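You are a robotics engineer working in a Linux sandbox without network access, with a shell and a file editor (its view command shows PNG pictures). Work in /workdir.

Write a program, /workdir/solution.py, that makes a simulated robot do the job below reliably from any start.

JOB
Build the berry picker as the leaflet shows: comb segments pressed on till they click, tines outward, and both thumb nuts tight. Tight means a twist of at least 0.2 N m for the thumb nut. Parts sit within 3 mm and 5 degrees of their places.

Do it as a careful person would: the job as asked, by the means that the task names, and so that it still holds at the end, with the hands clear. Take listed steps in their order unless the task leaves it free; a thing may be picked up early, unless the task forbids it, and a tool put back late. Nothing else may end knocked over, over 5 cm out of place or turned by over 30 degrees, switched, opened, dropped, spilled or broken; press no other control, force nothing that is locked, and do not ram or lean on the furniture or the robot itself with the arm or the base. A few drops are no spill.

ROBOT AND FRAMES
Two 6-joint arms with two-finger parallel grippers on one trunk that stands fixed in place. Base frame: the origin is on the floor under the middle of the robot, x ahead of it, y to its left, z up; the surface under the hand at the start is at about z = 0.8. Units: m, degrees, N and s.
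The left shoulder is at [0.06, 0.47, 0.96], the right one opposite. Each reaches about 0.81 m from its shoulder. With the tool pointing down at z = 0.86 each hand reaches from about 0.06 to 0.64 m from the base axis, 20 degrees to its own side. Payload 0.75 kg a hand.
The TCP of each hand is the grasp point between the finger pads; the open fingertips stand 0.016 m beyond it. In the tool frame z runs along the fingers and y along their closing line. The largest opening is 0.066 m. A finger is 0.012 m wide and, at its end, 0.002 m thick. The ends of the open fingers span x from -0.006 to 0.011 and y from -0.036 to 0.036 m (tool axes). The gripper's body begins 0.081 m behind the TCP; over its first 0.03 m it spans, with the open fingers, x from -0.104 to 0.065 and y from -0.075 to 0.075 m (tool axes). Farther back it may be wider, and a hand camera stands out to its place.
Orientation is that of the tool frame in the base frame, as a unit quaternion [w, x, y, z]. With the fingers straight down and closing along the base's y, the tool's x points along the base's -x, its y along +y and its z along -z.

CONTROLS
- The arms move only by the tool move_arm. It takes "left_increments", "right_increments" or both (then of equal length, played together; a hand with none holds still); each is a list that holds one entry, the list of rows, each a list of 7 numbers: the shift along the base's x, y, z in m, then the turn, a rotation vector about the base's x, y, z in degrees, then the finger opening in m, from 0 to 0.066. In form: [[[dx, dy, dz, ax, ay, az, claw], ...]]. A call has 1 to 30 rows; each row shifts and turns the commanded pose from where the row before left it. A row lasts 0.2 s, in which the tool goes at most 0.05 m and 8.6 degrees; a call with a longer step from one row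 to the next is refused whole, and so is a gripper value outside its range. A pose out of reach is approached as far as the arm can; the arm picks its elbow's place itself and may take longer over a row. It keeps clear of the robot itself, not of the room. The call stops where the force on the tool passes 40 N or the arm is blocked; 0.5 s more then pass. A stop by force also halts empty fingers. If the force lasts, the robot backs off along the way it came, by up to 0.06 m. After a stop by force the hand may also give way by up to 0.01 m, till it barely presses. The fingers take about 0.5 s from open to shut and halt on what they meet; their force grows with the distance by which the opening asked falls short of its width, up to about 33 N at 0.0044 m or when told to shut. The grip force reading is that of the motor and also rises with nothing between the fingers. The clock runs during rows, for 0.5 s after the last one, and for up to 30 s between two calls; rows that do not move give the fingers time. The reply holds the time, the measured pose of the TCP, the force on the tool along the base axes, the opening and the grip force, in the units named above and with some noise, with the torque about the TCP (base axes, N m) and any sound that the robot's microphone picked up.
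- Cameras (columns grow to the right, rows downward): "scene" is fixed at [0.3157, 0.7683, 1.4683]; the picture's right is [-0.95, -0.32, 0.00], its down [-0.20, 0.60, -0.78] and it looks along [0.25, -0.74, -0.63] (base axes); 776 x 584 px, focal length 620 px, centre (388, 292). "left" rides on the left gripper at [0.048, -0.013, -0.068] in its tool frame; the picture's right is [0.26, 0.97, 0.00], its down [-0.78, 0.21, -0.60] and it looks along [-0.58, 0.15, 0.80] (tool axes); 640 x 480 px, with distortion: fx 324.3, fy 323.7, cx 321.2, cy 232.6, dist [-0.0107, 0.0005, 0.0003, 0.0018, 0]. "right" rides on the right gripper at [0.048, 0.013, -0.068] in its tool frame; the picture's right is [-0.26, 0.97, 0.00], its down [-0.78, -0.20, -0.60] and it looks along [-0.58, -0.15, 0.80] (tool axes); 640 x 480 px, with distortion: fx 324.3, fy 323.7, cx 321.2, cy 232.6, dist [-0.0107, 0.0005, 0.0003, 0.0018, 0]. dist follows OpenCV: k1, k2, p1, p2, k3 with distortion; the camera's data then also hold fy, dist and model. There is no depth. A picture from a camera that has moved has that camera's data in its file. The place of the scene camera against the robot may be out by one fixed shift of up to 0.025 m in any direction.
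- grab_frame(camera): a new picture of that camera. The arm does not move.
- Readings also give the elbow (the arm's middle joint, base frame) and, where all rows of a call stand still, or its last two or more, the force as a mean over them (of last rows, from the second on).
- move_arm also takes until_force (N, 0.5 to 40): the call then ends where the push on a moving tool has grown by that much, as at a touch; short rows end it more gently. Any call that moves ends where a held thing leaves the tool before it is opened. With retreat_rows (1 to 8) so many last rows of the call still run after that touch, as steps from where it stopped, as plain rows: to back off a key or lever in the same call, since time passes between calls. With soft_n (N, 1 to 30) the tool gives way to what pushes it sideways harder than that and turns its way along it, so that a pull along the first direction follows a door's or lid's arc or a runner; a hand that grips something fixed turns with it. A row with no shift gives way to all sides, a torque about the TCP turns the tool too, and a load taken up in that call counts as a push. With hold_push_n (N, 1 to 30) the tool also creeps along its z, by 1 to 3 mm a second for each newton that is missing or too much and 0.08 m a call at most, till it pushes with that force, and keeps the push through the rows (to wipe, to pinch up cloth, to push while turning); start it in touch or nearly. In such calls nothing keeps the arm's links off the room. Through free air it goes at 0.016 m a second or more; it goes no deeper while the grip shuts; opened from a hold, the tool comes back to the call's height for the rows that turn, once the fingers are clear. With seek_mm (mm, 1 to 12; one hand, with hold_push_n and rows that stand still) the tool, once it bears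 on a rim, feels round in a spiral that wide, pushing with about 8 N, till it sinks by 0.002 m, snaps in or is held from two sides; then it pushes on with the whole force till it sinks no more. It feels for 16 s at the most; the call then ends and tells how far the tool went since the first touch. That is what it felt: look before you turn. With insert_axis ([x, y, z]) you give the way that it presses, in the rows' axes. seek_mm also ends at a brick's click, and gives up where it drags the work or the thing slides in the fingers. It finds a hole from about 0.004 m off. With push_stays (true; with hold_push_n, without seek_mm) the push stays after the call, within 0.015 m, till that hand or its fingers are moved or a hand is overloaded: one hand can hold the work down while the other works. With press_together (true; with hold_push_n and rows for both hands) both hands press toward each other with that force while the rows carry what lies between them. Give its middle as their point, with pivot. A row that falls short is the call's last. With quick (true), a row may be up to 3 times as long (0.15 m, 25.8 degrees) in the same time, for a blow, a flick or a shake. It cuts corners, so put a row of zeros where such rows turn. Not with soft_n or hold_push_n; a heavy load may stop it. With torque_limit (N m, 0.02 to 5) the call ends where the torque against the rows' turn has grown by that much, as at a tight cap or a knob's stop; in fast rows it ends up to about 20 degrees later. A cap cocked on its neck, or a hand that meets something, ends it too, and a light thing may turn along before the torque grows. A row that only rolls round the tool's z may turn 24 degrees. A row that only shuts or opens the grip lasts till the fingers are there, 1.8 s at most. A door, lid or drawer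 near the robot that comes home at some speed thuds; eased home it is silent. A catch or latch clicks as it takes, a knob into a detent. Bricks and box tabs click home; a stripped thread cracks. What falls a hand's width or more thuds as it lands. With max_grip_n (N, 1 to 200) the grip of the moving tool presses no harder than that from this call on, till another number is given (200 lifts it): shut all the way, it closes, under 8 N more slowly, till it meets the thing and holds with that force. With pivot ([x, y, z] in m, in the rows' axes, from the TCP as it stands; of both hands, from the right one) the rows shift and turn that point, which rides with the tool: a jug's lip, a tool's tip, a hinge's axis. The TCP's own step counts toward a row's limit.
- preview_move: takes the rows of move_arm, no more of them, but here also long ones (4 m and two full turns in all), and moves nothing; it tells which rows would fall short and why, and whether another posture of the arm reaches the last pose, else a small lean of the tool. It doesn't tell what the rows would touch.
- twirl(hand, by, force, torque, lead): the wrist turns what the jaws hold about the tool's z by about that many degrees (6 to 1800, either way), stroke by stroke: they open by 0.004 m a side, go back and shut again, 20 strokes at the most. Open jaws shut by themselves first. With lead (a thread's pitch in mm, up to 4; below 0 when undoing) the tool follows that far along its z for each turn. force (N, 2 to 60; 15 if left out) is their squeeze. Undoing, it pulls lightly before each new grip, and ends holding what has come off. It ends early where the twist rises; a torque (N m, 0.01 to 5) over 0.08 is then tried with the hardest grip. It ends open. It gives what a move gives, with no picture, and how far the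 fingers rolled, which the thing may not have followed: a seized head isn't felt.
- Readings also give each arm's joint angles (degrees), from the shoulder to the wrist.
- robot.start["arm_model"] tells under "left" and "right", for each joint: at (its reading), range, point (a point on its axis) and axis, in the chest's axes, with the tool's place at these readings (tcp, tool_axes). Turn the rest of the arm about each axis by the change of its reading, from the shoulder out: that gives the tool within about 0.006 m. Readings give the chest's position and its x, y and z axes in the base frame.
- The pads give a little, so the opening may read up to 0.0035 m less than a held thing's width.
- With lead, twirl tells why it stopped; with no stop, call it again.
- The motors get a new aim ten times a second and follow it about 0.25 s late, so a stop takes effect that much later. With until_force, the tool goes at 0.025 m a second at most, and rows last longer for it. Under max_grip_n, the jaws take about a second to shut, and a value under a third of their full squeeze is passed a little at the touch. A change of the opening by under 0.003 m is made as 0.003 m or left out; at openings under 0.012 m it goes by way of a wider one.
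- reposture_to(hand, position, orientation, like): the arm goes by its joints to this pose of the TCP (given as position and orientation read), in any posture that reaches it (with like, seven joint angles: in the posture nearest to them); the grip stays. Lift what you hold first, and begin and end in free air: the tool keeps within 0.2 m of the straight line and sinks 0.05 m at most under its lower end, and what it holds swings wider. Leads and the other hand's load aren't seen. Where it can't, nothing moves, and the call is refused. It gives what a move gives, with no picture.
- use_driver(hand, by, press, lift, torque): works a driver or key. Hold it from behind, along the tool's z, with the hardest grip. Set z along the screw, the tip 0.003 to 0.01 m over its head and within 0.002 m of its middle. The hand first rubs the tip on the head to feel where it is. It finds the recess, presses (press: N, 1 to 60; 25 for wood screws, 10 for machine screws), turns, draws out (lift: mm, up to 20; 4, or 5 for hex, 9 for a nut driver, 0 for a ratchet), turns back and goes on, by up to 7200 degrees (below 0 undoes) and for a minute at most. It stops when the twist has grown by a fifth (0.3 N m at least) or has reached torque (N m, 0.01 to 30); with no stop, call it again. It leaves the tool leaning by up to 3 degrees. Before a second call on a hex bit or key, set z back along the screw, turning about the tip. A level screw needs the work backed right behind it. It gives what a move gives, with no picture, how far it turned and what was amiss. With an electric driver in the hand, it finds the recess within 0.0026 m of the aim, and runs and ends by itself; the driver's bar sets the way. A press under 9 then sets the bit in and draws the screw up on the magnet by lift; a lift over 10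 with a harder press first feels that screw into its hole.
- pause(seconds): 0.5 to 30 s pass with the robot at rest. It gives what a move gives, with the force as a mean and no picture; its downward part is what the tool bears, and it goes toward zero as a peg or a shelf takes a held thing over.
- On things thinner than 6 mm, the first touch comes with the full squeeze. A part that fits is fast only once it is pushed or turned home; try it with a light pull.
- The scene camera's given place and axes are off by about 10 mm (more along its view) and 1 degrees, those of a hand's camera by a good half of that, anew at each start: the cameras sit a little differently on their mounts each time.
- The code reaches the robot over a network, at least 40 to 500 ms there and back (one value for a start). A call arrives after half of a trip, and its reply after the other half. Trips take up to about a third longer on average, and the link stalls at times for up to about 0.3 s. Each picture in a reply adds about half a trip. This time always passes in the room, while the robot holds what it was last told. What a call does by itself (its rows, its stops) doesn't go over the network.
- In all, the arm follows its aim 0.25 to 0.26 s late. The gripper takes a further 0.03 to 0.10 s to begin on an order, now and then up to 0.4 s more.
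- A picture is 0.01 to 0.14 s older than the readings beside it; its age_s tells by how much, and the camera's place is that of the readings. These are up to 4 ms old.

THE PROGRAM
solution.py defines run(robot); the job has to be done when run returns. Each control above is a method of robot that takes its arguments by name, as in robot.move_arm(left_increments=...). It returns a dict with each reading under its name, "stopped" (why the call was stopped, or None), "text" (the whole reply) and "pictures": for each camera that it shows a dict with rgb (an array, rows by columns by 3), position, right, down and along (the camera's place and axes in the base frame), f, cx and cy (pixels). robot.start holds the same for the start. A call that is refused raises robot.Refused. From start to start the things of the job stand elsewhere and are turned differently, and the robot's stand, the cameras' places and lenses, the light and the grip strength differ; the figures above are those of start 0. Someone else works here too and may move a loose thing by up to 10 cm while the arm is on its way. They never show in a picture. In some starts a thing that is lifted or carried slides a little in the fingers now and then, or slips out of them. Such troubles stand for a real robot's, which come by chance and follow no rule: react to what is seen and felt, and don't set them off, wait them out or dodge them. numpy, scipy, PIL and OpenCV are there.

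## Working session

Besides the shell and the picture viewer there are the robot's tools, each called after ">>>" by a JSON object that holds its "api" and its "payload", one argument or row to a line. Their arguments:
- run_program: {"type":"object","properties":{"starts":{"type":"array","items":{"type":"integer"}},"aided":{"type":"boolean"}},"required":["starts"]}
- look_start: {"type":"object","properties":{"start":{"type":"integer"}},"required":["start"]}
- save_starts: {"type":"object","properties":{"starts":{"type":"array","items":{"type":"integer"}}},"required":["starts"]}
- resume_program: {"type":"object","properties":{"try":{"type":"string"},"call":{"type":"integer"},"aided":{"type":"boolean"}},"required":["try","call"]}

Start 0 reads:
time_s: 0.0
left_position: [0.3316, 0.1226, 1.0239]
left_orientation: [-0.008, 0.002, 1.0, 0.009]
left_wrist_force: [-0.1, 0.5, -0.2]
left_moment: [-0.02, 0.0, 0.03]
left_finger_gap: 0.0659
left_gripper_force: 0.0
left_joint angles: [51.9, 17.2, 0.0, 73.8, 0.1, 90.4, 51.7]
left_elbow: [0.1501, 0.3549, 1.229]
right_position: [0.3118, -0.1675, 1.0825]
right_orientation: [-0.007, -0.001, 1.0, -0.008]
right_wrist_force: [0.4, 1.0, 0.6]
right_moment: [-0.02, 0.04, 0.01]
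right_finger_gap: 0.0659
right_gripper_force: 0.2
right_joint angles: [50.2, 7.8, 0.0, 75.9, 0.0, 97.5, 50.0]
right_elbow: [0.124, -0.3939, 1.2491]
chest position: [0.0001, -0.0001, 0.9601]
chest axes: [[1.0, 0.0, 0.0], [0.0, 1.0, 0.0], [0.0, 0.0, 1.0]]
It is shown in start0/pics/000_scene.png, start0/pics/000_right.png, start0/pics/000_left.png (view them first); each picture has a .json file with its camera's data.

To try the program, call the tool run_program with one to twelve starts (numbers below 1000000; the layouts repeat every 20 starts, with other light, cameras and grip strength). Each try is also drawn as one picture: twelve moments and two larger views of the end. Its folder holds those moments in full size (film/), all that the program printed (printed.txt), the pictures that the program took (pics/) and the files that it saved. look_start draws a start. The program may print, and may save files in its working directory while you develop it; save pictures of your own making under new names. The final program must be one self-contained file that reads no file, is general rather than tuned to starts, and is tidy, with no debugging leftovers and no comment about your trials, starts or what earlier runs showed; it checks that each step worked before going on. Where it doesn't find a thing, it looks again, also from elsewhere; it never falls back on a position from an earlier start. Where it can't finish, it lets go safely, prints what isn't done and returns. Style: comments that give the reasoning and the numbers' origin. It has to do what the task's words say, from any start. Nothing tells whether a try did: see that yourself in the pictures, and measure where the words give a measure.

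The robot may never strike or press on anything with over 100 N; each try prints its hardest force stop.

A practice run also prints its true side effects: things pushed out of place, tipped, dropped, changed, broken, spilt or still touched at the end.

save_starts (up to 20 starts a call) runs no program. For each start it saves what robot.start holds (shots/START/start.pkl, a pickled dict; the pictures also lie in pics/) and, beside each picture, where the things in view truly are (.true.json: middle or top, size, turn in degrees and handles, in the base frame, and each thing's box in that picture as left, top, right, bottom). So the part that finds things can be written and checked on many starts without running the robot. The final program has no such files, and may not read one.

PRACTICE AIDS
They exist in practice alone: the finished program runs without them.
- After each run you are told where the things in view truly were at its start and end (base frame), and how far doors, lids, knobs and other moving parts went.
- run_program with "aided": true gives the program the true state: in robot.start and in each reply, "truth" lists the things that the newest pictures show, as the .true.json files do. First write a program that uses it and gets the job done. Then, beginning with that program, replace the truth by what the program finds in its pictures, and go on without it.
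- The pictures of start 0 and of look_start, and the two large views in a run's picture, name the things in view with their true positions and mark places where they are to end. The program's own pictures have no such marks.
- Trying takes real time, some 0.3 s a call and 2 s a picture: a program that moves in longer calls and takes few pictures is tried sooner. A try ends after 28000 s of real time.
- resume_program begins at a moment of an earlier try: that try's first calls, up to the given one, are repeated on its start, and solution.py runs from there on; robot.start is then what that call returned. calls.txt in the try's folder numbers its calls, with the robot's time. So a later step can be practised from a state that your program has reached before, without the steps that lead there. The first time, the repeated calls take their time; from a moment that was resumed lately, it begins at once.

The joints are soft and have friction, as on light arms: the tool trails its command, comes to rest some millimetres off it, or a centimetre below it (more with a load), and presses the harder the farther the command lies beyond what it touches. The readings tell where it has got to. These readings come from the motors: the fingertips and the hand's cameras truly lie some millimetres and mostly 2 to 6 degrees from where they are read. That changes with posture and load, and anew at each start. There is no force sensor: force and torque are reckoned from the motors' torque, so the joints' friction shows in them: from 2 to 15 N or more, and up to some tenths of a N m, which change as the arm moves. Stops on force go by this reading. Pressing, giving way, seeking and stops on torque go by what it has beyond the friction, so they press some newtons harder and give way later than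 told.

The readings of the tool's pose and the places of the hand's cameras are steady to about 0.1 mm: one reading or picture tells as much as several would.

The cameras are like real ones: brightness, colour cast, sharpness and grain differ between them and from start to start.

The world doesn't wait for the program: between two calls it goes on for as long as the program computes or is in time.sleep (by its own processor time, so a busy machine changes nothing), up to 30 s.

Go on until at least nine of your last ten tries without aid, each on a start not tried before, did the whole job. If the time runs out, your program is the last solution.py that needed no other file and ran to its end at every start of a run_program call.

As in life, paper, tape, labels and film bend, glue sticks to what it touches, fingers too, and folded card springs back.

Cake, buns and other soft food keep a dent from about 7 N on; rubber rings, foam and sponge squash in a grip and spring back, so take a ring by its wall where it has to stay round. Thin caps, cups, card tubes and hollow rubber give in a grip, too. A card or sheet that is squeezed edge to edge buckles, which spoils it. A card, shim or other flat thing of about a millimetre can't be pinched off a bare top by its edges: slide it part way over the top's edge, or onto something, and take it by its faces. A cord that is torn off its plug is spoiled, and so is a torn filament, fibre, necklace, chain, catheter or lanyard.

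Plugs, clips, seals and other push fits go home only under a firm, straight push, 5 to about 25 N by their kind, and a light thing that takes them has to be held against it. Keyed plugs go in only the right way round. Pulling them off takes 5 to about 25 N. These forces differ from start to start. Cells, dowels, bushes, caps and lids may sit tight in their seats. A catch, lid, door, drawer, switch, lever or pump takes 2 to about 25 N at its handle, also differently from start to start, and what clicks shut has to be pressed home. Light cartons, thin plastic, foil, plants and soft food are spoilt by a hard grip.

```bash
cd /workdir; ls -laR . | head -50; cat start0/pics/*.json
```

```text
.:
total 16
drwxr-xr-x  4 agent agent 4096 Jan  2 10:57 .
drwxr-xr-x 22 root  root  4096 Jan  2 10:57 ..
drwxr-xr-x  2 agent agent 4096 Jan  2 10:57 pics
drwxr-xr-x  3 agent agent 4096 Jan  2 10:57 start0

./pics:
total 8
drwxr-xr-x 2 agent agent 4096 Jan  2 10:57 .
drwxr-xr-x 4 agent agent 4096 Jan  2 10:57 ..

./start0:
total 12
drwxr-xr-x 3 agent agent 4096 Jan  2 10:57 .
drwxr-xr-x 4 agent agent 4096 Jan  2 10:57 ..
drwxr-xr-x 2 agent agent 4096 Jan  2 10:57 pics

./start0/pics:
total 1664
drwxr-xr-x 2 agent agent   4096 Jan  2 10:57 .
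drwxr-xr-x 3 agent agent   4096 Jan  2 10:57 ..
-rw-r--r-- 1 agent agent    275 Jan  1  1970 000_left.json
-rw-r--r-- 1 agent agent 381783 Jan  1  1970 000_left.png
-rw-r--r-- 1 agent agent    276 Jan  1  1970 000_right.json
-rw-r--r-- 1 agent agent 476523 Jan  1  1970 000_right.png
-rw-r--r-- 1 agent agent    199 Jan  1  1970 000_scene.json
-rw-r--r-- 1 agent agent 818698 Jan  1  1970 000_scene.png
{"position": [0.2855, 0.1095, 1.092], "right": [-0.2515, 0.9676, 0.0199], "down": [0.7859, 0.1922, 0.5877], "along": [0.5649, 0.1634, -0.8088], "f": 324.3, "cx": 321.2, "cy": 232.6, "fy": 323.7, "dist": [-0.0107, 0.0005, 0.0003, 0.0018, 0], "model": "radial", "age_s": 0.024}{"position": [0.2649, -0.1543, 1.1511], "right": [0.2542, 0.967, -0.0199], "down": [0.7842, -0.194, 0.5893], "along": [0.566, -0.1654, -0.8076], "f": 324.3, "cx": 321.2, "cy": 232.6, "fy": 323.7, "dist": [-0.0107, 0.0005, 0.0003, 0.0018, 0], "model": "radial", "age_s": 0.036}{"position": [0.3157, 0.7683, 1.4683], "right": [-0.9477, -0.3192, 0.0], "down": [-0.2009, 0.5964, -0.7771], "along": [0.2481, -0.7365, -0.6293], "f": 620.4, "cx": 388.0, "cy": 292.0, "age_s": 0.043}
```

View /workdir/start0/pics/000_scene.png

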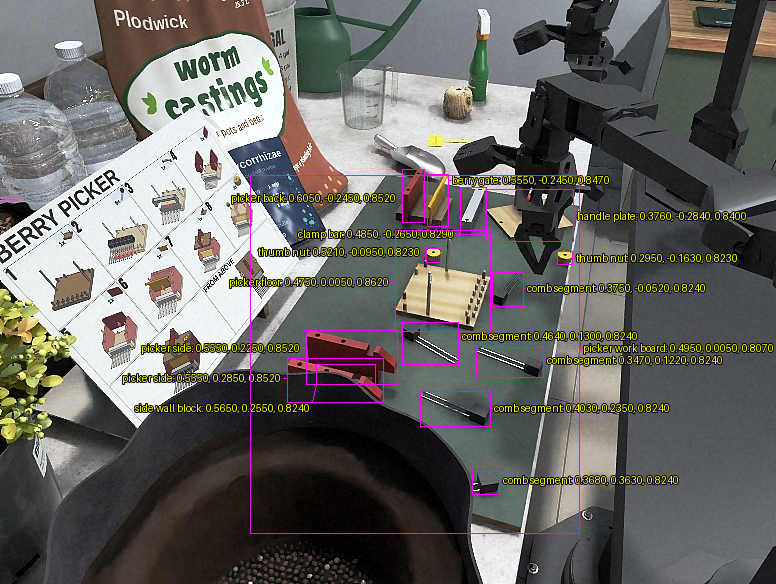

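View /workdir/start0/pics/000_right.png

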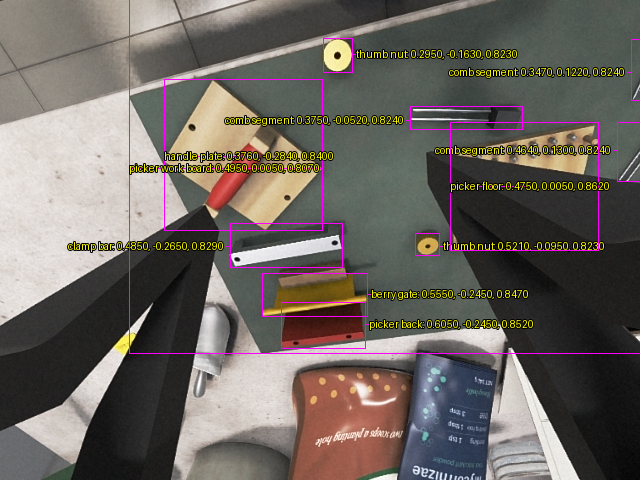

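View /workdir/start0/pics/000_left.png

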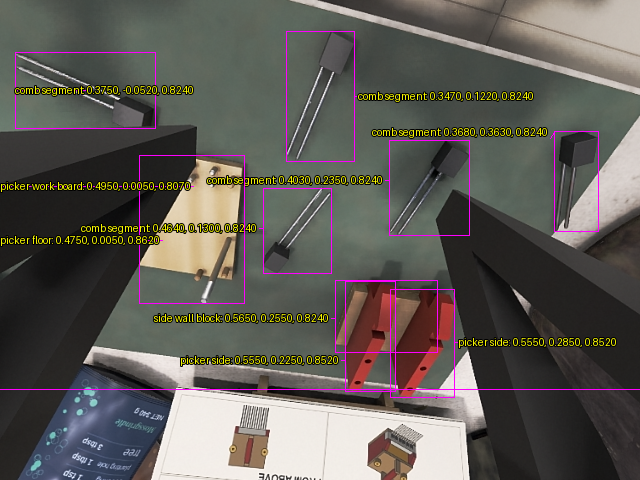

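>>> {"api": "save_starts", "payload": {
  "starts": [0,1,2,3,4,5,6,7,8,9,10,11,12,13,14,15,16,17,18,19]
}}

```text
shots/0: start.pkl, pics/000_scene.true.json, pics/000_right.true.json, pics/000_left.true.json
shots/1: start.pkl, pics/000_scene.true.json, pics/000_right.true.json, pics/000_left.true.json
shots/2: start.pkl, pics/000_scene.true.json, pics/000_right.true.json, pics/000_left.true.json
shots/3: start.pkl, pics/000_scene.true.json, pics/000_right.true.json, pics/000_left.true.json
shots/4: start.pkl, pics/000_scene.true.json, pics/000_right.true.json, pics/000_left.true.json
shots/5: start.pkl, pics/000_scene.true.json, pics/000_right.true.json, pics/000_left.true.json
shots/6: start.pkl, pics/000_scene.true.json, pics/000_right.true.json, pics/000_left.true.json
shots/7: start.pkl, pics/000_scene.true.json, pics/000_right.true.json, pics/000_left.true.json
shots/8: start.pkl, pics/000_scene.true.json, pics/000_right.true.json, pics/000_left.true.json
shots/9: start.pkl, pics/000_scene.true.json, pics/000_right.true.json, pics/000_left.true.json
shots/10: start.pkl, pics/000_scene.true.json, pics/000_right.true.json, pics/000_left.true.json
shots/11: start.pkl, pics/000_scene.true.json, pics/000_right.true.json, pics/000_left.true.json
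shots/12: start.pkl, pics/000_scene.true.json, pics/000_right.true.json, pics/000_left.true.json
shots/13: start.pkl, pics/000_scene.true.json, pics/000_right.true.json, pics/000_left.true.json
shots/14: start.pkl, pics/000_scene.true.json, pics/000_right.true.json, pics/000_left.true.json
shots/15: start.pkl, pics/000_scene.true.json, pics/000_right.true.json, pics/000_left.true.json
shots/16: start.pkl, pics/000_scene.true.json, pics/000_right.true.json, pics/000_left.true.json
shots/17: start.pkl, pics/000_scene.true.json, pics/000_right.true.json, pics/000_left.true.json
shots/18: start.pkl, pics/000_scene.true.json, pics/000_right.true.json, pics/000_left.true.json
shots/19: start.pkl, pics/000_scene.true.json, pics/000_right.true.json, pics/000_left.true.json
```

```bash
cd /workdir; ls -R . | head -60; nproc; free -g; python3 -c "import cv2,scipy,numpy,sys;print(cv2.__version__,scipy.__version__,numpy.__version__,sys.version)"; pip list 2>/dev/null | head -60
```

```text
.:
pics
shots
start0

./pics:

./shots:
0
1
10
11
12
13
14
15
16
17
18
19
2
3
4
5
6
7
8
9

./shots/0:
pics
start.pkl

./shots/0/pics:
000_left.json
000_left.png
000_left.true.json
000_right.json
000_right.png
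000_right.true.json
000_scene.json
000_scene.png
000_scene.true.json

./shots/1:
pics
start.pkl

./shots/1/pics:
000_left.json
000_left.png
000_left.true.json
000_right.json
000_right.png
000_right.true.json
000_scene.json
000_scene.png
000_scene.true.json

./shots/10:
2
               total        used        free      shared  buff/cache   available
Mem:               3           0           3           0           0           3
Swap:              0           0           0
4.12.0 1.16.1 2.3.5 3.13.15 (main, Aug  5 2026, 12:25:43) [GCC 15.3.0]
```

```bash
cd /workdir; cat shots/0/pics/000_scene.true.json; echo; python3 -c "
import pickle
d=pickle.load(open('shots/0/start.pkl','rb'))
for k,v in d.items():
    if k=='pictures':
        for c,p in v.items(): print(c,{a:(b if a!='rgb' else b.shape) for a,b in p.items()})
    else: print(k,v)
"
```

```text
{"time_s": 0.0, "things": [{"name": "clamp bar", "centre": [0.485, -0.265, 0.829], "size": [0.136, 0.02, 0.028], "yaw": -90.0, "tilt": 0, "foot_top_z": [0.815, 0.843], "box": [460, 187, 486, 234]}, {"name": "picker side", "centre": [0.555, 0.285, 0.852], "size": [0.013, 0.13, 0.062], "yaw": -90.0, "tilt": 0, "foot_top_z": [0.821, 0.883], "box": [287, 358, 383, 402]}, {"name": "picker side", "centre": [0.555, 0.225, 0.852], "size": [0.013, 0.13, 0.062], "yaw": -90.0, "tilt": 0, "foot_top_z": [0.821, 0.883], "box": [306, 330, 397, 384]}, {"name": "picker back", "centre": [0.605, -0.245, 0.852], "size": [0.108, 0.012, 0.062], "yaw": -90.0, "tilt": 0, "foot_top_z": [0.821, 0.883], "box": [402, 169, 424, 222]}, {"name": "berry gate", "centre": [0.555, -0.245, 0.847], "size": [0.134, 0.008, 0.052], "yaw": -90.0, "tilt": 0, "foot_top_z": [0.821, 0.873], "box": [427, 174, 448, 226]}, {"name": "handle plate", "centre": [0.376, -0.284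, 0.84], "size": [0.136, 0.107, 0.051], "yaw": -143.0, "tilt": 0, "foot_top_z": [0.815, 0.866], "box": [486, 189, 573, 241]}, {"name": "comb segment", "centre": [0.368, 0.363, 0.824], "size": [0.017, 0.099, 0.018], "yaw": 119.0, "tilt": 0, "foot_top_z": [0.815, 0.833], "box": [472, 471, 499, 494]}, {"name": "comb segment", "centre": [0.375, -0.052, 0.824], "size": [0.017, 0.099, 0.018], "yaw": -13.0, "tilt": 0, "foot_top_z": [0.815, 0.833], "box": [492, 272, 523, 306]}, {"name": "comb segment", "centre": [0.403, 0.235, 0.824], "size": [0.017, 0.099, 0.018], "yaw": 78.0, "tilt": 0, "foot_top_z": [0.815, 0.833], "box": [420, 391, 490, 426]}, {"name": "comb segment", "centre": [0.464, 0.13, 0.824], "size": [0.017, 0.099, 0.018], "yaw": -113.0, "tilt": 0, "foot_top_z": [0.815, 0.833], "box": [402, 322, 458, 364]}, {"name": "comb segment", "centre": [0.347, 0.122, 0.824], "size": [0.017, 0.099, 0.018], "yaw": 79.0, "tilt": 0, "foot_top_z": [0.815, 0.833], "box": [476, 347, 543, 377]}, {"name": "thumb nut", "centre": [0.295, -0.163, 0.823], "size": [0.026, 0.026, 0.016], "yaw": -102.0, "tilt": 0, "foot_top_z": [0.815, 0.831], "box": [557, 251, 572, 264]}, {"name": "thumb nut", "centre": [0.521, -0.095, 0.823], "size": [0.026, 0.026, 0.016], "yaw": -1.0, "tilt": 0, "foot_top_z": [0.815, 0.831], "box": [426, 248, 441, 262]}, {"name": "picker floor", "centre": [0.475, 0.005, 0.862], "size": [0.136, 0.13, 0.094], "yaw": -90.0, "tilt": 0, "foot_top_z": [0.815, 0.909], "box": [395, 230, 490, 331]}, {"name": "picker work board", "centre": [0.495, 0.005, 0.807], "size": [0.76, 0.42, 0.015], "yaw": -90.0, "tilt": 0, "foot_top_z": [0.8, 0.815], "box": [250, 175, 579, 533]}, {"name": "side wall block", "centre": [0.565, 0.255, 0.824], "size": [0.09, 0.104, 0.018], "yaw": 0.0, "tilt": 0,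 "foot_top_z": [0.815, 0.833], "box": [316, 364, 375, 384]}]}
stopped None
text time_s: 0.0
left_position: [0.3316, 0.1226, 1.0239]
left_orientation: [-0.008, 0.002, 1.0, 0.009]
left_wrist_force: [-0.1, 0.5, -0.2]
left_moment: [-0.02, 0.0, 0.03]
left_finger_gap: 0.0659
left_gripper_force: 0.0
left_joint angles: [51.9, 17.2, 0.0, 73.8, 0.1, 90.4, 51.7]
left_elbow: [0.1501, 0.3549, 1.229]
right_position: [0.3118, -0.1675, 1.0825]
right_orientation: [-0.007, -0.001, 1.0, -0.008]
right_wrist_force: [0.4, 1.0, 0.6]
right_moment: [-0.02, 0.04, 0.01]
right_finger_gap: 0.0659
right_gripper_force: 0.2
right_joint angles: [50.2, 7.8, 0.0, 75.9, 0.0, 97.5, 50.0]
right_elbow: [0.124, -0.3939, 1.2491]
chest position: [0.0001, -0.0001, 0.9601]
chest axes: [[1.0, 0.0, 0.0], [0.0, 1.0, 0.0], [0.0, 0.0, 1.0]]
time_s 0.0
left_position [0.3316, 0.1226, 1.0239]
left_orientation [-0.008, 0.002, 1.0, 0.009]
left_wrist_force [-0.1, 0.5, -0.2]
left_moment [-0.02, 0.0, 0.03]
left_finger_gap 0.0659
left_gripper_force 0.0
left_joint angles [51.9, 17.2, 0.0, 73.8, 0.1, 90.4, 51.7]
left_elbow [0.1501, 0.3549, 1.229]
right_position [0.3118, -0.1675, 1.0825]
right_orientation [-0.007, -0.001, 1.0, -0.008]
right_wrist_force [0.4, 1.0, 0.6]
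right_moment [-0.02, 0.04, 0.01]
right_finger_gap 0.0659
right_gripper_force 0.2
right_joint angles [50.2, 7.8, 0.0, 75.9, 0.0, 97.5, 50.0]
right_elbow [0.124, -0.3939, 1.2491]
chest position [0.0001, -0.0001, 0.9601]
chest axes [[1.0, 0.0, 0.0], [0.0, 1.0, 0.0], [0.0, 0.0, 1.0]]
scene {'position': array([0.3157, 0.7683, 1.4683]), 'right': array([-0.9477, -0.3192,  0.    ]), 'down': array([-0.2009,  0.5964, -0.7771]), 'along': array([ 0.2481, -0.7365, -0.6293]), 'f': 620.4, 'cx': 388.0, 'cy': 292.0, 'age_s': 0.043, 'rgb': (584, 776, 3)}
right {'position': array([ 0.2649, -0.1543,  1.1511]), 'right': array([ 0.2542,  0.967 , -0.0199]), 'down': array([ 0.7842, -0.194 ,  0.5893]), 'along': array([ 0.566 , -0.1654, -0.8076]), 'f': 324.3, 'cx': 321.2, 'cy': 232.6, 'fy': 323.7, 'dist': array([-0.0107,  0.0005,  0.0003,  0.0018,  0.    ]), 'model': 'radial', 'age_s': 0.036, 'rgb': (480, 640, 3)}
left {'position': array([0.2855, 0.1095, 1.092 ]), 'right': array([-0.2515,  0.9676,  0.0199]), 'down': array([0.7859, 0.1922, 0.5877]), 'along': array([ 0.5649,  0.1634, -0.8088]), 'f': 324.3, 'cx': 321.2, 'cy': 232.6, 'fy': 323.7, 'dist': array([-0.0107,  0.0005,  0.0003,  0.0018,  0.    ]), 'model': 'radial', 'age_s': 0.024, 'rgb': (480, 640, 3)}
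arm_model {'left': {'at': [51.93, 17.23, 0.0, 73.8, 0.11, 90.35, 51.67], 'range': [[-175.0, 175.0], [-104.0, 70.0], [0.0, 0.0], [2.0, 178.0], [-175.0, 175.0], [-105.0, 126.0], [-175.0, 175.0]], 'point': [[0.06, 0.47, -0.048], [0.06, 0.47, 0.0], [0.06, 0.47, 0.0], [0.1499, 0.3553, 0.2689], [0.2732, 0.1979, 0.2653], [0.3348, 0.1192, 0.2636], [0.3331, 0.121, 0.1588]], 'axis': [[0.0, 0.0, -1.0], [0.7872, 0.6167, 0.0], [0.0, 0.0, 0.0], [0.7872, 0.6167, 0.0], [-0.6166, 0.7871, 0.0178], [0.7872, 0.6167, -0.0018], [0.0163, -0.0178, 0.9997]], 'slides': [False, False, False, False, False, False, False], 'tcp': [0.3317, 0.1227, 0.0639], 'tool_axes': [[-0.9999, 0.0036, 0.0155], [0.0039, 0.9998, 0.0177], [-0.0155, 0.0178, -0.9997]]}, 'right': {'at': [50.22, 7.75, 0.0, 75.92, 0.04, 97.55, 50.03], 'range': [[-175.0, 175.0], [-104.0, 70.0], [0.0, 0.0], [2.0, 178.0], [-175.0, 175.0], [-105.0, 126.0], [-175.0, 175.0]], 'point': [[0.06, -0.47, -0.0481], [0.06, -0.47, 0.0], [0.06, -0.47, 0.0], [0.1236, -0.3936, 0.2892], [0.2508, -0.2408, 0.3113], [0.3144, -0.1644, 0.3223], [0.3129, -0.1661, 0.2176]], 'axis': [[0.0, 0.0, 1.0], [-0.7685, 0.6399, 0.0], [0.0, 0.0, 0.0], [-0.7685, 0.6399, 0.0], [0.636, 0.7638, 0.1102], [-0.7685, 0.6398, 0.0008], [-0.0142, -0.0159, -0.9998]], 'slides': [False, False, False, False, False, False, False], 'tcp': [0.3117, -0.1676, 0.1226], 'tool_axes': [[-0.9999, -0.0025, 0.0135], [-0.0027, 0.9999, -0.0159], [-0.0135, -0.0159, -0.9998]]}}
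```

```bash
cd /workdir; mkdir -p w; python3 -c "
import cv2,numpy as np
for j,c in enumerate([range(0,6),range(6,12),range(12,18)]):
    ims=[cv2.imread(f'shots/{i}/pics/000_scene.png') for i in c]
    print([i.shape for i in ims])
    cv2.imwrite(f'w/sc{j}.png',np.vstack([np.hstack(ims[:2]),np.hstack(ims[2:4]),np.hstack(ims[4:])]))
"
```

```text
[(584, 776, 3), (584, 776, 3), (584, 776, 3), (584, 776, 3), (584, 776, 3), (584, 776, 3)]
[(584, 776, 3), (584, 776, 3), (584, 776, 3), (584, 776, 3), (584, 776, 3), (584, 776, 3)]
[(584, 776, 3), (584, 776, 3), (584, 776, 3), (584, 776, 3), (584, 776, 3), (584, 776, 3)]
```

View /workdir/w/sc0.png

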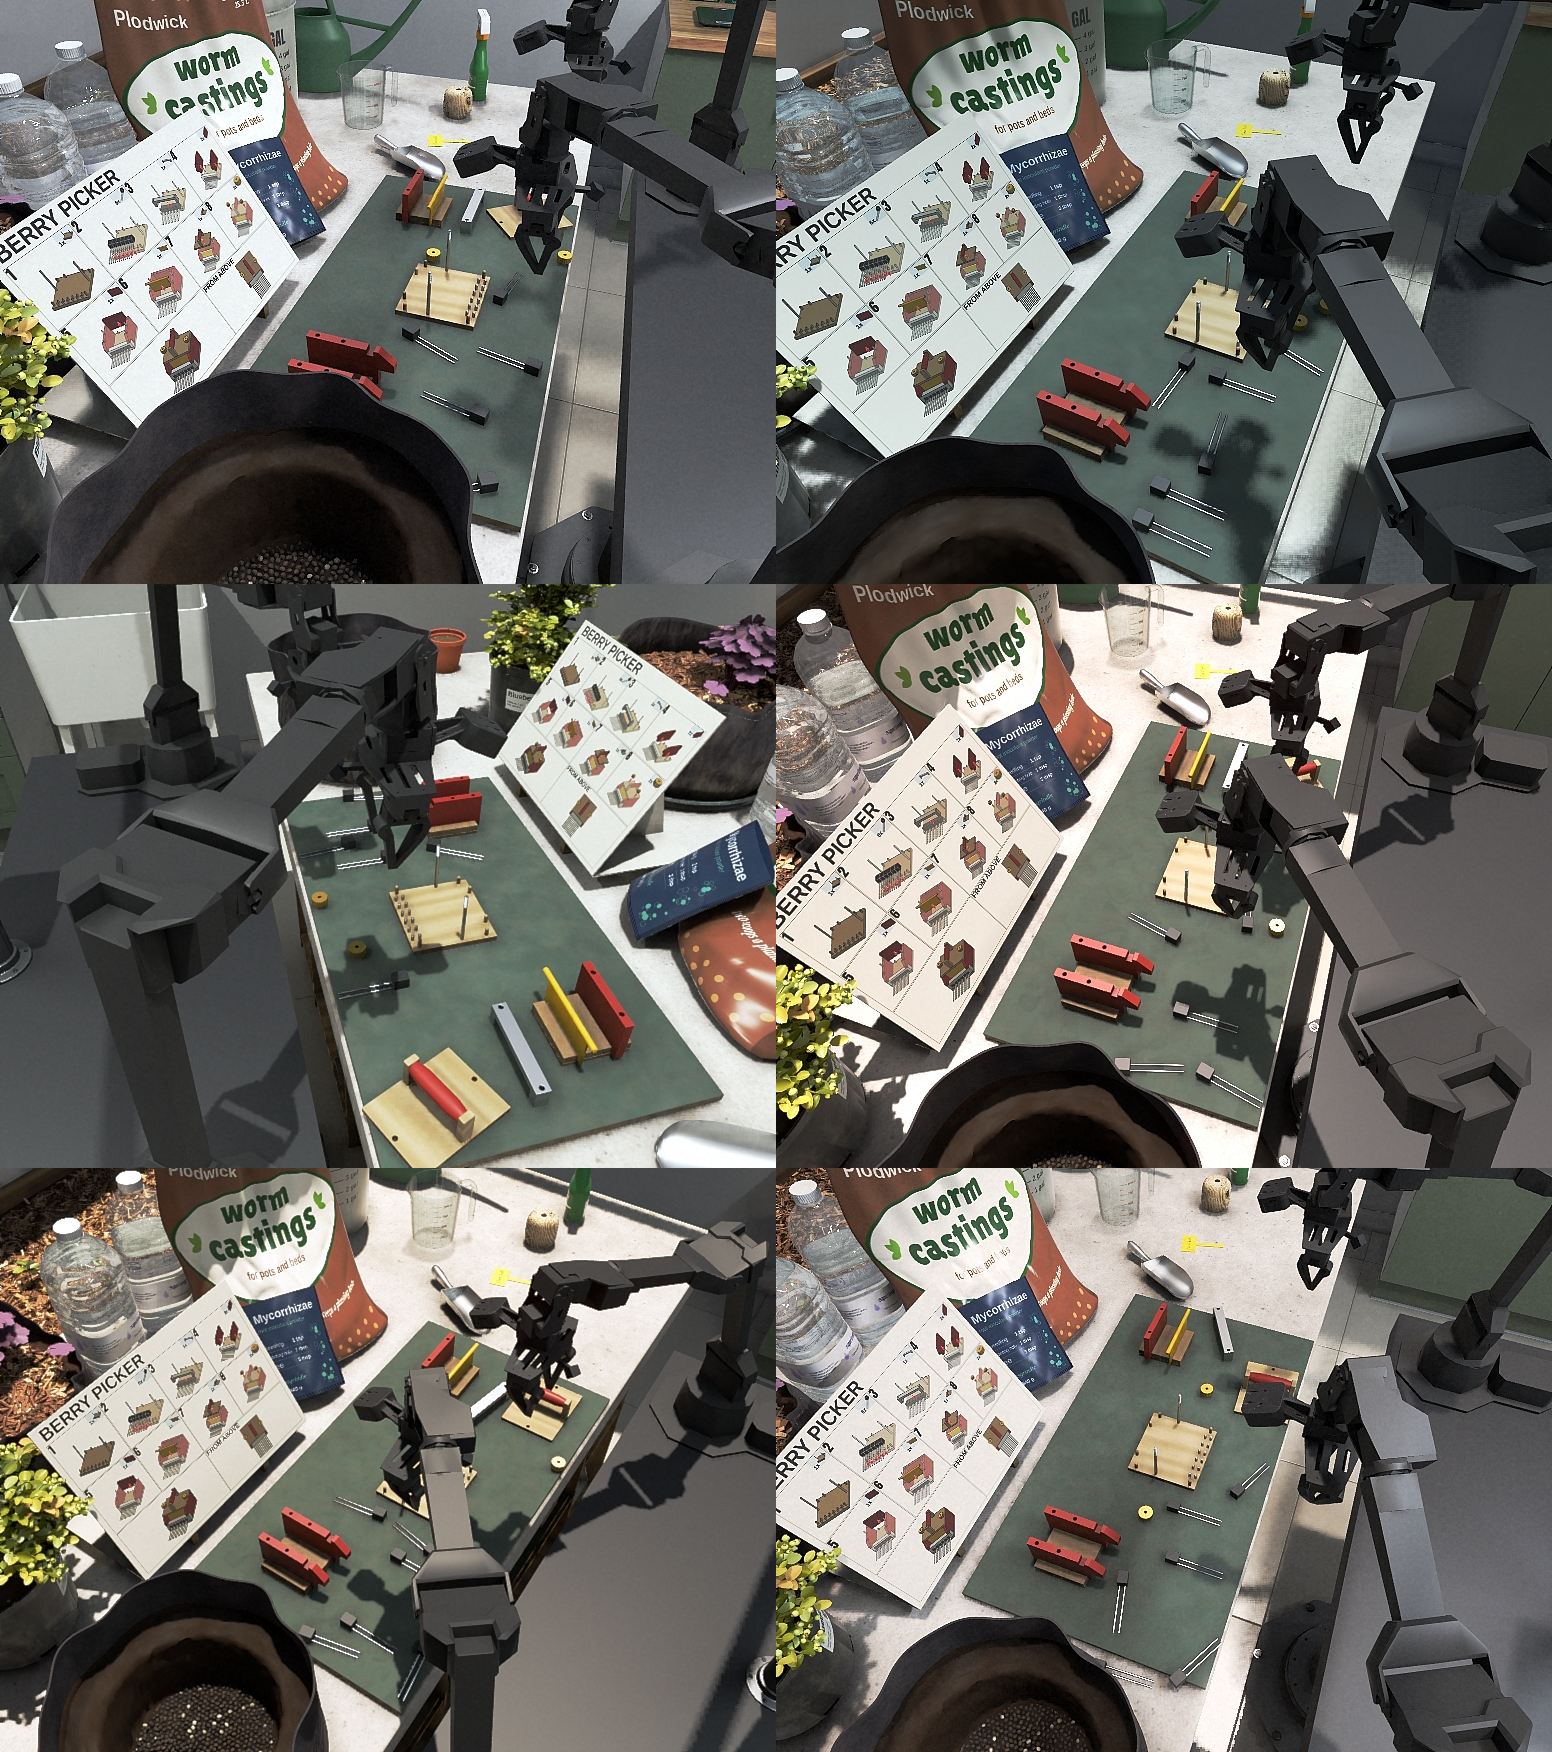

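View /workdir/w/sc1.png

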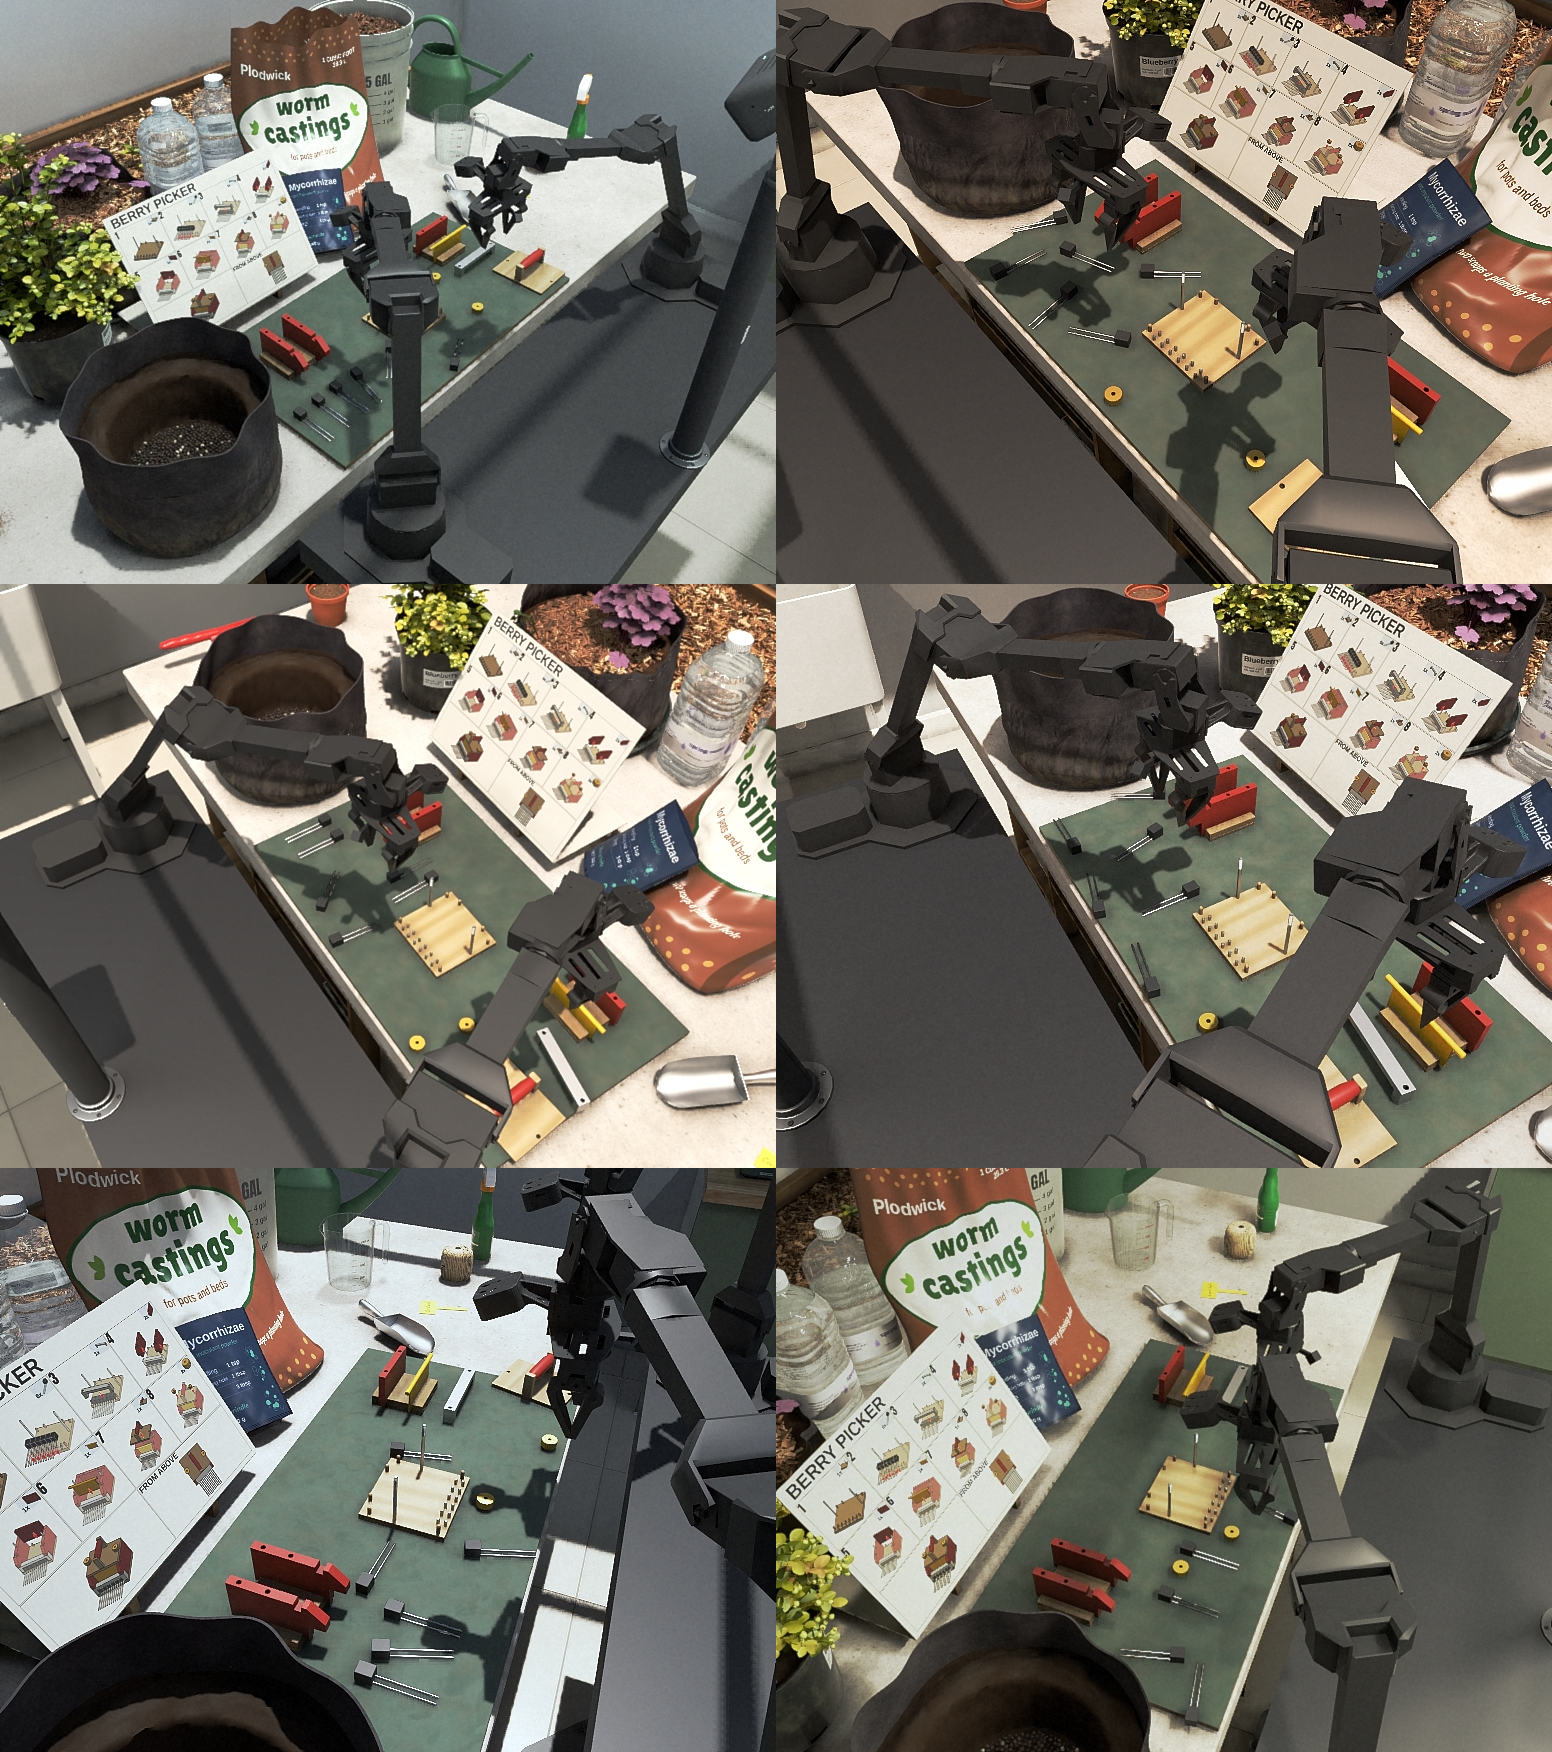

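```bash
cd /workdir; cat > w/lay.py <<'E'
import json,pickle,numpy as np,collections
D=collections.defaultdict(list)
for i in range(20):
    T={}
    for c in ['scene','left','right']:
        for t in json.load(open(f'shots/{i}/pics/000_{c}.true.json'))['things']:
            T[(t['name'],tuple(t['centre']))]=t
    b=[t for t in T.values() if t['name']=='picker work board'][0]
    a=np.radians(b['yaw']+90);R=np.array([[np.cos(a),np.sin(a)],[-np.sin(a),np.cos(a)]])
    s=pickle.load(open(f'shots/{i}/start.pkl','rb'))
    print(i,b['centre'],b['yaw'],np.round(s['left_position'],2),np.round(s['right_position'],2),s['pictures']['left']['f'],s['pictures']['left']['rgb'].shape)
    for t in T.values():
        p=R@(np.array(t['centre'][:2])-b['centre'][:2])
        D[t['name']].append((i,int(round(p[0]*1e3)),int(round(p[1]*1e3)),int(t['yaw']-b['yaw']-90),t['size'],t['tilt']))
for k,v in D.items():
    print(k,set((tuple(x[4]),x[5]) for x in v)); 
    if k in('comb segment','thumb nut','handle plate'):print('   ',' '.join('%d:%d,%d,%d'%x[:4] for x in v))
    else:
        a=np.array([x[1:4] for x in v]);print('   ',a.min(0),a.max(0),len(a))
E
python3 w/lay.py
```

```text
0 [0.495, 0.005, 0.807] -90.0 [0.33 0.12 1.02] [ 0.31 -0.17  1.08] 324.3 (480, 640, 3)Traceback (most recent call last):
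  File "/workdir/w/lay.py", line 8, in <module>
    b=[t for t in T.values() if t['name']=='picker work board'][0]
      ~~~~~~~~~~~~~~~~~~~~~~~~~~~~~~~~~~~~~~~~~~~~~~~~~~~~~~~~~^^^
IndexError: list index out of range
```

```bash
cd /workdir; sed -i "s/=='picker work board'/=='picker floor'/" w/lay.py; python3 w/lay.py
```

```text
0 [0.475, 0.005, 0.862] -90.0 [0.33 0.12 1.02] [ 0.31 -0.17  1.08] 324.3 (480, 640, 3)
1 [0.475, -0.095, 0.862] -90.0 [0.34 0.09 1.02] [ 0.34 -0.24  1.09] 324.3 (480, 640, 3)
2 [0.425, -0.045, 0.862] -90.0 [0.27 0.11 1.06] [ 0.3  -0.19  1.09] 324.3 (480, 640, 3)
3 [0.425, -0.045, 0.862] -90.0 [0.34 0.11 1.02] [ 0.32 -0.15  1.02] 324.3 (480, 640, 3)
4 [0.425, -0.045, 0.862] -90.0 [0.34 0.11 1.04] [ 0.28 -0.09  1.09] 324.3 (480, 640, 3)
5 [0.525, -0.095, 0.862] -90.0 [0.29 0.04 1.08] [ 0.37 -0.36  1.08] 324.3 (480, 640, 3)
6 [0.425, 0.055, 0.862] -90.0 [0.37 0.19 1.02] [ 0.28 -0.06  1.06] 324.3 (480, 640, 3)
7 [0.425, 0.005, 0.862] -90.0 [0.33 0.12 1.02] [ 0.36 -0.21  1.05] 324.3 (480, 640, 3)
8 [0.425, -0.045, 0.862] -90.0 [0.35 0.04 1.02] [ 0.39 -0.33  1.08] 324.3 (480, 640, 3)
9 [0.425, -0.045, 0.862] -90.0 [0.35 0.06 1.02] [ 0.36 -0.34  1.08] 324.3 (480, 640, 3)
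10 [0.475, 0.005, 0.862] -90.0 [0.28 0.08 1.1 ] [ 0.3  -0.19  1.11] 324.3 (480, 640, 3)
11 [0.425, -0.045, 0.862] -90.0 [0.27 0.11 1.07] [ 0.32 -0.15  1.02] 324.3 (480, 640, 3)
12 [0.475, -0.045, 0.862] -90.0 [0.32 0.15 1.05] [ 0.31 -0.16  1.05] 324.3 (480, 640, 3)
13 [0.425, 0.055, 0.862] -90.0 [0.28 0.22 1.15] [ 0.28 -0.06  1.08] 324.3 (480, 640, 3)
14 [0.475, -0.145, 0.862] -90.0 [0.29 0.01 1.05] [ 0.37 -0.3   1.05] 324.3 (480, 640, 3)
15 [0.475, 0.055, 0.862] -90.0 [0.36 0.21 1.02] [ 0.28 -0.08  1.08] 324.3 (480, 640, 3)
16 [0.425, -0.045, 0.862] -90.0 [0.33 0.12 1.02] [ 0.35 -0.24  1.03] 324.3 (480, 640, 3)
17 [0.475, 0.005, 0.862] -90.0 [0.32 0.15 1.02] [ 0.33 -0.13  1.05] 324.3 (480, 640, 3)
18 [0.425, -0.045, 0.862] -90.0 [0.35 0.07 1.02] [ 0.36 -0.21  1.03] 324.3 (480, 640, 3)
19 [0.425, -0.045, 0.862] -90.0 [0.26 0.12 1.09] [ 0.31 -0.18  1.1 ] 324.3 (480, 640, 3)
clamp bar {((0.136, 0.02, 0.028), 0), ((0.136, 0.02, 0.028), 7)}
    [ -67 -358 -104] [  40 -107  118] 20
picker side {((0.013, 0.13, 0.062), 0)}
    [ 80 220 -90] [ 80 280 -90] 40
picker back {((0.108, 0.012, 0.062), 0)}
    [ 130 -250  -90] [ 130 -250  -90] 20
berry gate {((0.134, 0.008, 0.052), 0)}
    [  80 -250  -90] [  80 -250  -90] 20
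handle plate {((0.136, 0.107, 0.051), 0)}
    0:-99,-289,-143 1:-90,-280,-90 2:-111,-313,-156 3:-106,-274,-54 4:-90,-280,-90 5:-130,-200,94 6:-108,-327,-179 7:-89,-300,88 8:-104,-318,-85 9:-90,-280,-90 10:-112,-371,165 11:-95,-296,-117 12:-56,-376,-50 13:-90,-280,-90 14:-43,-378,173 15:-90,-280,-90 16:-90,-375,-76 17:-111,-337,-174 18:-101,-370,130 19:-66,-318,3
comb segment {((0.017, 0.099, 0.018), 0)}
    0:-107,358,119 0:-100,-57,-13 0:-72,230,78 0:-11,125,-113 0:-128,117,79 1:-80,352,-90 1:-80,304,-90 1:-131,25,-108 1:13,145,174 1:-78,212,6 1:-80,112,-90 2:-28,356,80 2:76,149,58 2:-80,256,-90 2:-137,211,-84 2:-80,160,-90 2:-137,-116,-89 3:-140,341,-101 3:-94,38,9 3:-80,256,-90 3:-25,350,-73 3:47,127,77 3:-139,-130,82 4:-39,349,-79 4:-81,304,-90 4:70,111,98 4:-171,315,-173 4:-81,160,-90 4:-45,114,78 5:-63,403,-87 5:-111,204,-90 5:-164,348,-29 5:-155,9,-24 5:-19,304,-165 5:-81,112,-90 6:-80,352,-90 6:-80,304,-90 6:-80,256,-90 6:-83,209,-104 6:-66,123,-139 6:-157,10,29 7:-45,370,-113 7:-123,314,87 7:-32,247,21 7:52,132,48 7:-136,200,-78 7:-115,109,-146 8:-80,352,-90 8:-80,304,-90 8:-133,89,84 8:-123,200,130 8:34,157,89 8:15,115,-88 9:-158,332,178 9:-4,366,-121 9:-63,250,-76 9:-173,18,169 9:-173,183,165 9:-80,112,-90 10:-83,255,-70 10:-80,304,-90 10:-144,60,-72 10:-80,208,-90 10:24,-100,-77 10:5,143,-4 11:-142,343,12 11:72,358,102 11:-60,311,107 11:-80,208,-90 11:-143,-22,79 11:-80,112,-90 12:67,368,115 12:-80,304,-90 12:-80,256,-90 12:-132,199,-60 12:-21,169,-99 12:-80,112,-90 13:-122,345,-3 13:60,94,85 13:-35,261,-159 13:-138,211,-104 13:-85,143,-73 13:-158,54,22 14:-21,365,125 14:-160,263,1 14:-80,256,-90 14:-30,93,91 14:-80,160,-90 14:-127,-26,-8 15:-63,303,81 15:-177,26,-4 15:74,343,84 15:-80,208,-90 15:-149,139,-52 15:47,139,134 16:4,366,78 16:-81,304,-90 16:-152,205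,-167 16:-145,-22,28 16:24,136,33 16:-59,161,-1 17:-108,368,66 17:-80,304,-90 17:-88,239,137 17:70,372,80 17:-80,160,-90 17:-88,119,-76 18:-80,352,-90 18:-80,304,-90 18:-80,256,-90 18:-80,208,-90 18:-59,121,54 18:-134,24,178 19:-80,352,-90 19:-80,304,-90 19:-172,144,-17 19:-139,-23,-173 19:-83,200,-43 19:-144,52,90
thumb nut {((0.026, 0.026, 0.016), 0)}
    0:-180,-168,-102 0:46,-100,-1 1:-150,-93,-140 1:-119,-39,16 2:-143,-44,-2 2:-175,77,-71 3:27,-121,-62 3:-147,67,128 4:-108,67,-180 4:-178,-165,138 5:-15,-157,137 5:-1,144,77 6:-103,-131,169 6:37,-152,142 7:-88,-192,14 7:-167,7,-90 8:-79,-172,-59 8:-166,-154,73 9:-143,-107,84 10:-163,-200,60 10:-100,-25,140 11:-99,57,11 11:-46,155,166 12:-146,-94,-128 12:-114,32,78 13:-101,81,174 13:-141,-136,-110 14:-175,-109,-23 14:-155,-240,-74 15:-83,-174,35 15:-97,-98,155 16:-157,62,79 16:-163,-128,-46 17:-97,-121,-163 17:-51,-210,-111 18:-100,-212,85 18:51,-105,129 19:48,109,-9 19:31,-165,171
picker floor {((0.136, 0.13, 0.094), 0)}
    [  0   0 -90] [  0   0 -90] 20
picker work board {((0.76, 0.42, 0.015), 0)}
    [ 20   0 -90] [ 20   0 -90] 16
side wall block {((0.09, 0.104, 0.018), 0)}
    [ 90 250   0] [ 90 250   0] 5
back wall block {((0.09, 0.094, 0.018), 0)}
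    [ 105 -250  -90] [ 105 -250  -90] 1
```

```bash
cd /workdir; cat > w/base.py <<'E'
import numpy as np, cv2, pickle, time, os
from scipy.spatial.transform import Rotation as Rot
np.set_printoptions(precision=4,suppress=True,linewidth=200)
DOWN=np.diag([-1.,1,-1])
def q2R(q): return Rot.from_quat([q[1],q[2],q[3],q[0]]).as_matrix()
def Rz(a): return Rot.from_euler('z',a,degrees=True).as_matrix()
def Ry(a): return Rot.from_euler('y',a,degrees=True).as_matrix()
def Rx(a): return Rot.from_euler('x',a,degrees=True).as_matrix()
def rv(R): return Rot.from_matrix(R).as_rotvec(degrees=True)
class B:
    def __init__(s,robot):
        s.r=robot; s.last=robot.start; s.log=[]; s.truth={}
        s.cmd={h:[np.array(s.last[h+'_position']),q2R(s.last[h+'_orientation'])] for h in('left','right')}
        s.g={h:0.066 for h in s.cmd}
    def pose(s,h): return np.array(s.last[h+'_position']),q2R(s.last[h+'_orientation'])
    def go(s,h,p=None,R=None,g=None,step=0.03,rstep=7,still=0,**kw):
        p0,R0=s.cmd[h]
        p=p0 if p is None else np.array(p,float); R=R0 if R is None else R
        if g is not None: s.g[h]=g
        d=p-p0; w=rv(R@R0.T)
        n=max(1,int(np.ceil(max(np.linalg.norm(d)/step,np.linalg.norm(w)/rstep))))
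        rows=[[*(d/n),*(w/n),s.g[h]]]*n+[[0]*6+[s.g[h]]]*still
        rows=[[float(x) for x in r] for r in rows]
        for i in range(0,len(rows),30):
            s.last=s.r.move_arm(**{h+'_increments':[rows[i:i+30]]},**kw)
        s.cmd[h]=[p,R]
        a,b=s.pose(h)
        print('go',h,p,'err',(a-p)*1e3,rv(b@R.T).round(1),'F',s.last[h+'_wrist_force'],'gap',s.last[h+'_finger_gap'],s.last['stopped'],'t',s.last['time_s'],list(s.last['pictures']))
        return s.last
    def pic(s,c,name=''):
        r=s.r.grab_frame(camera=c)
        s.log.append(dict(name=name,cam=c,pic=r['pictures'][c],truth=r.get('truth'),read={k:v for k,v in s.last.items() if k not in('pictures','truth')}))
        return r
    def save(s): pickle.dump(s.log,open('log.pkl','wb'))
E
cat w/base.py > solution.py; cat >> solution.py <<'E'
def run(robot):
    b=B(robot)
    print(os.getcwd(),os.listdir('.'),os.path.exists('/workdir/w/base.py'),os.cpu_count())
    r=b.go('left',[0.50,0.16,1.05],Rz(-15)@Ry(-10)@DOWN)
    print(r['text'],r.keys())
    r=b.pic('left'); print(r['text'],r.keys(),r.get('truth'))
    b.go('left',[0.60,0.16,1.05],Rz(-15)@Ry(-25)@DOWN); b.pic('left')
    b.go('left',[0.66,0.20,1.05],Rz(-15)@Ry(-25)@DOWN); b.pic('left')
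    b.go('left',[0.66,0.12,1.05],Rz(-15)@Ry(-25)@DOWN); b.pic('left')
    b.go('left',[0.66,0.04,1.05],Rz(-15)@Ry(-25)@DOWN); b.pic('left')
    b.pic('scene')
    b.save()
E
```

```text
(no output)
```

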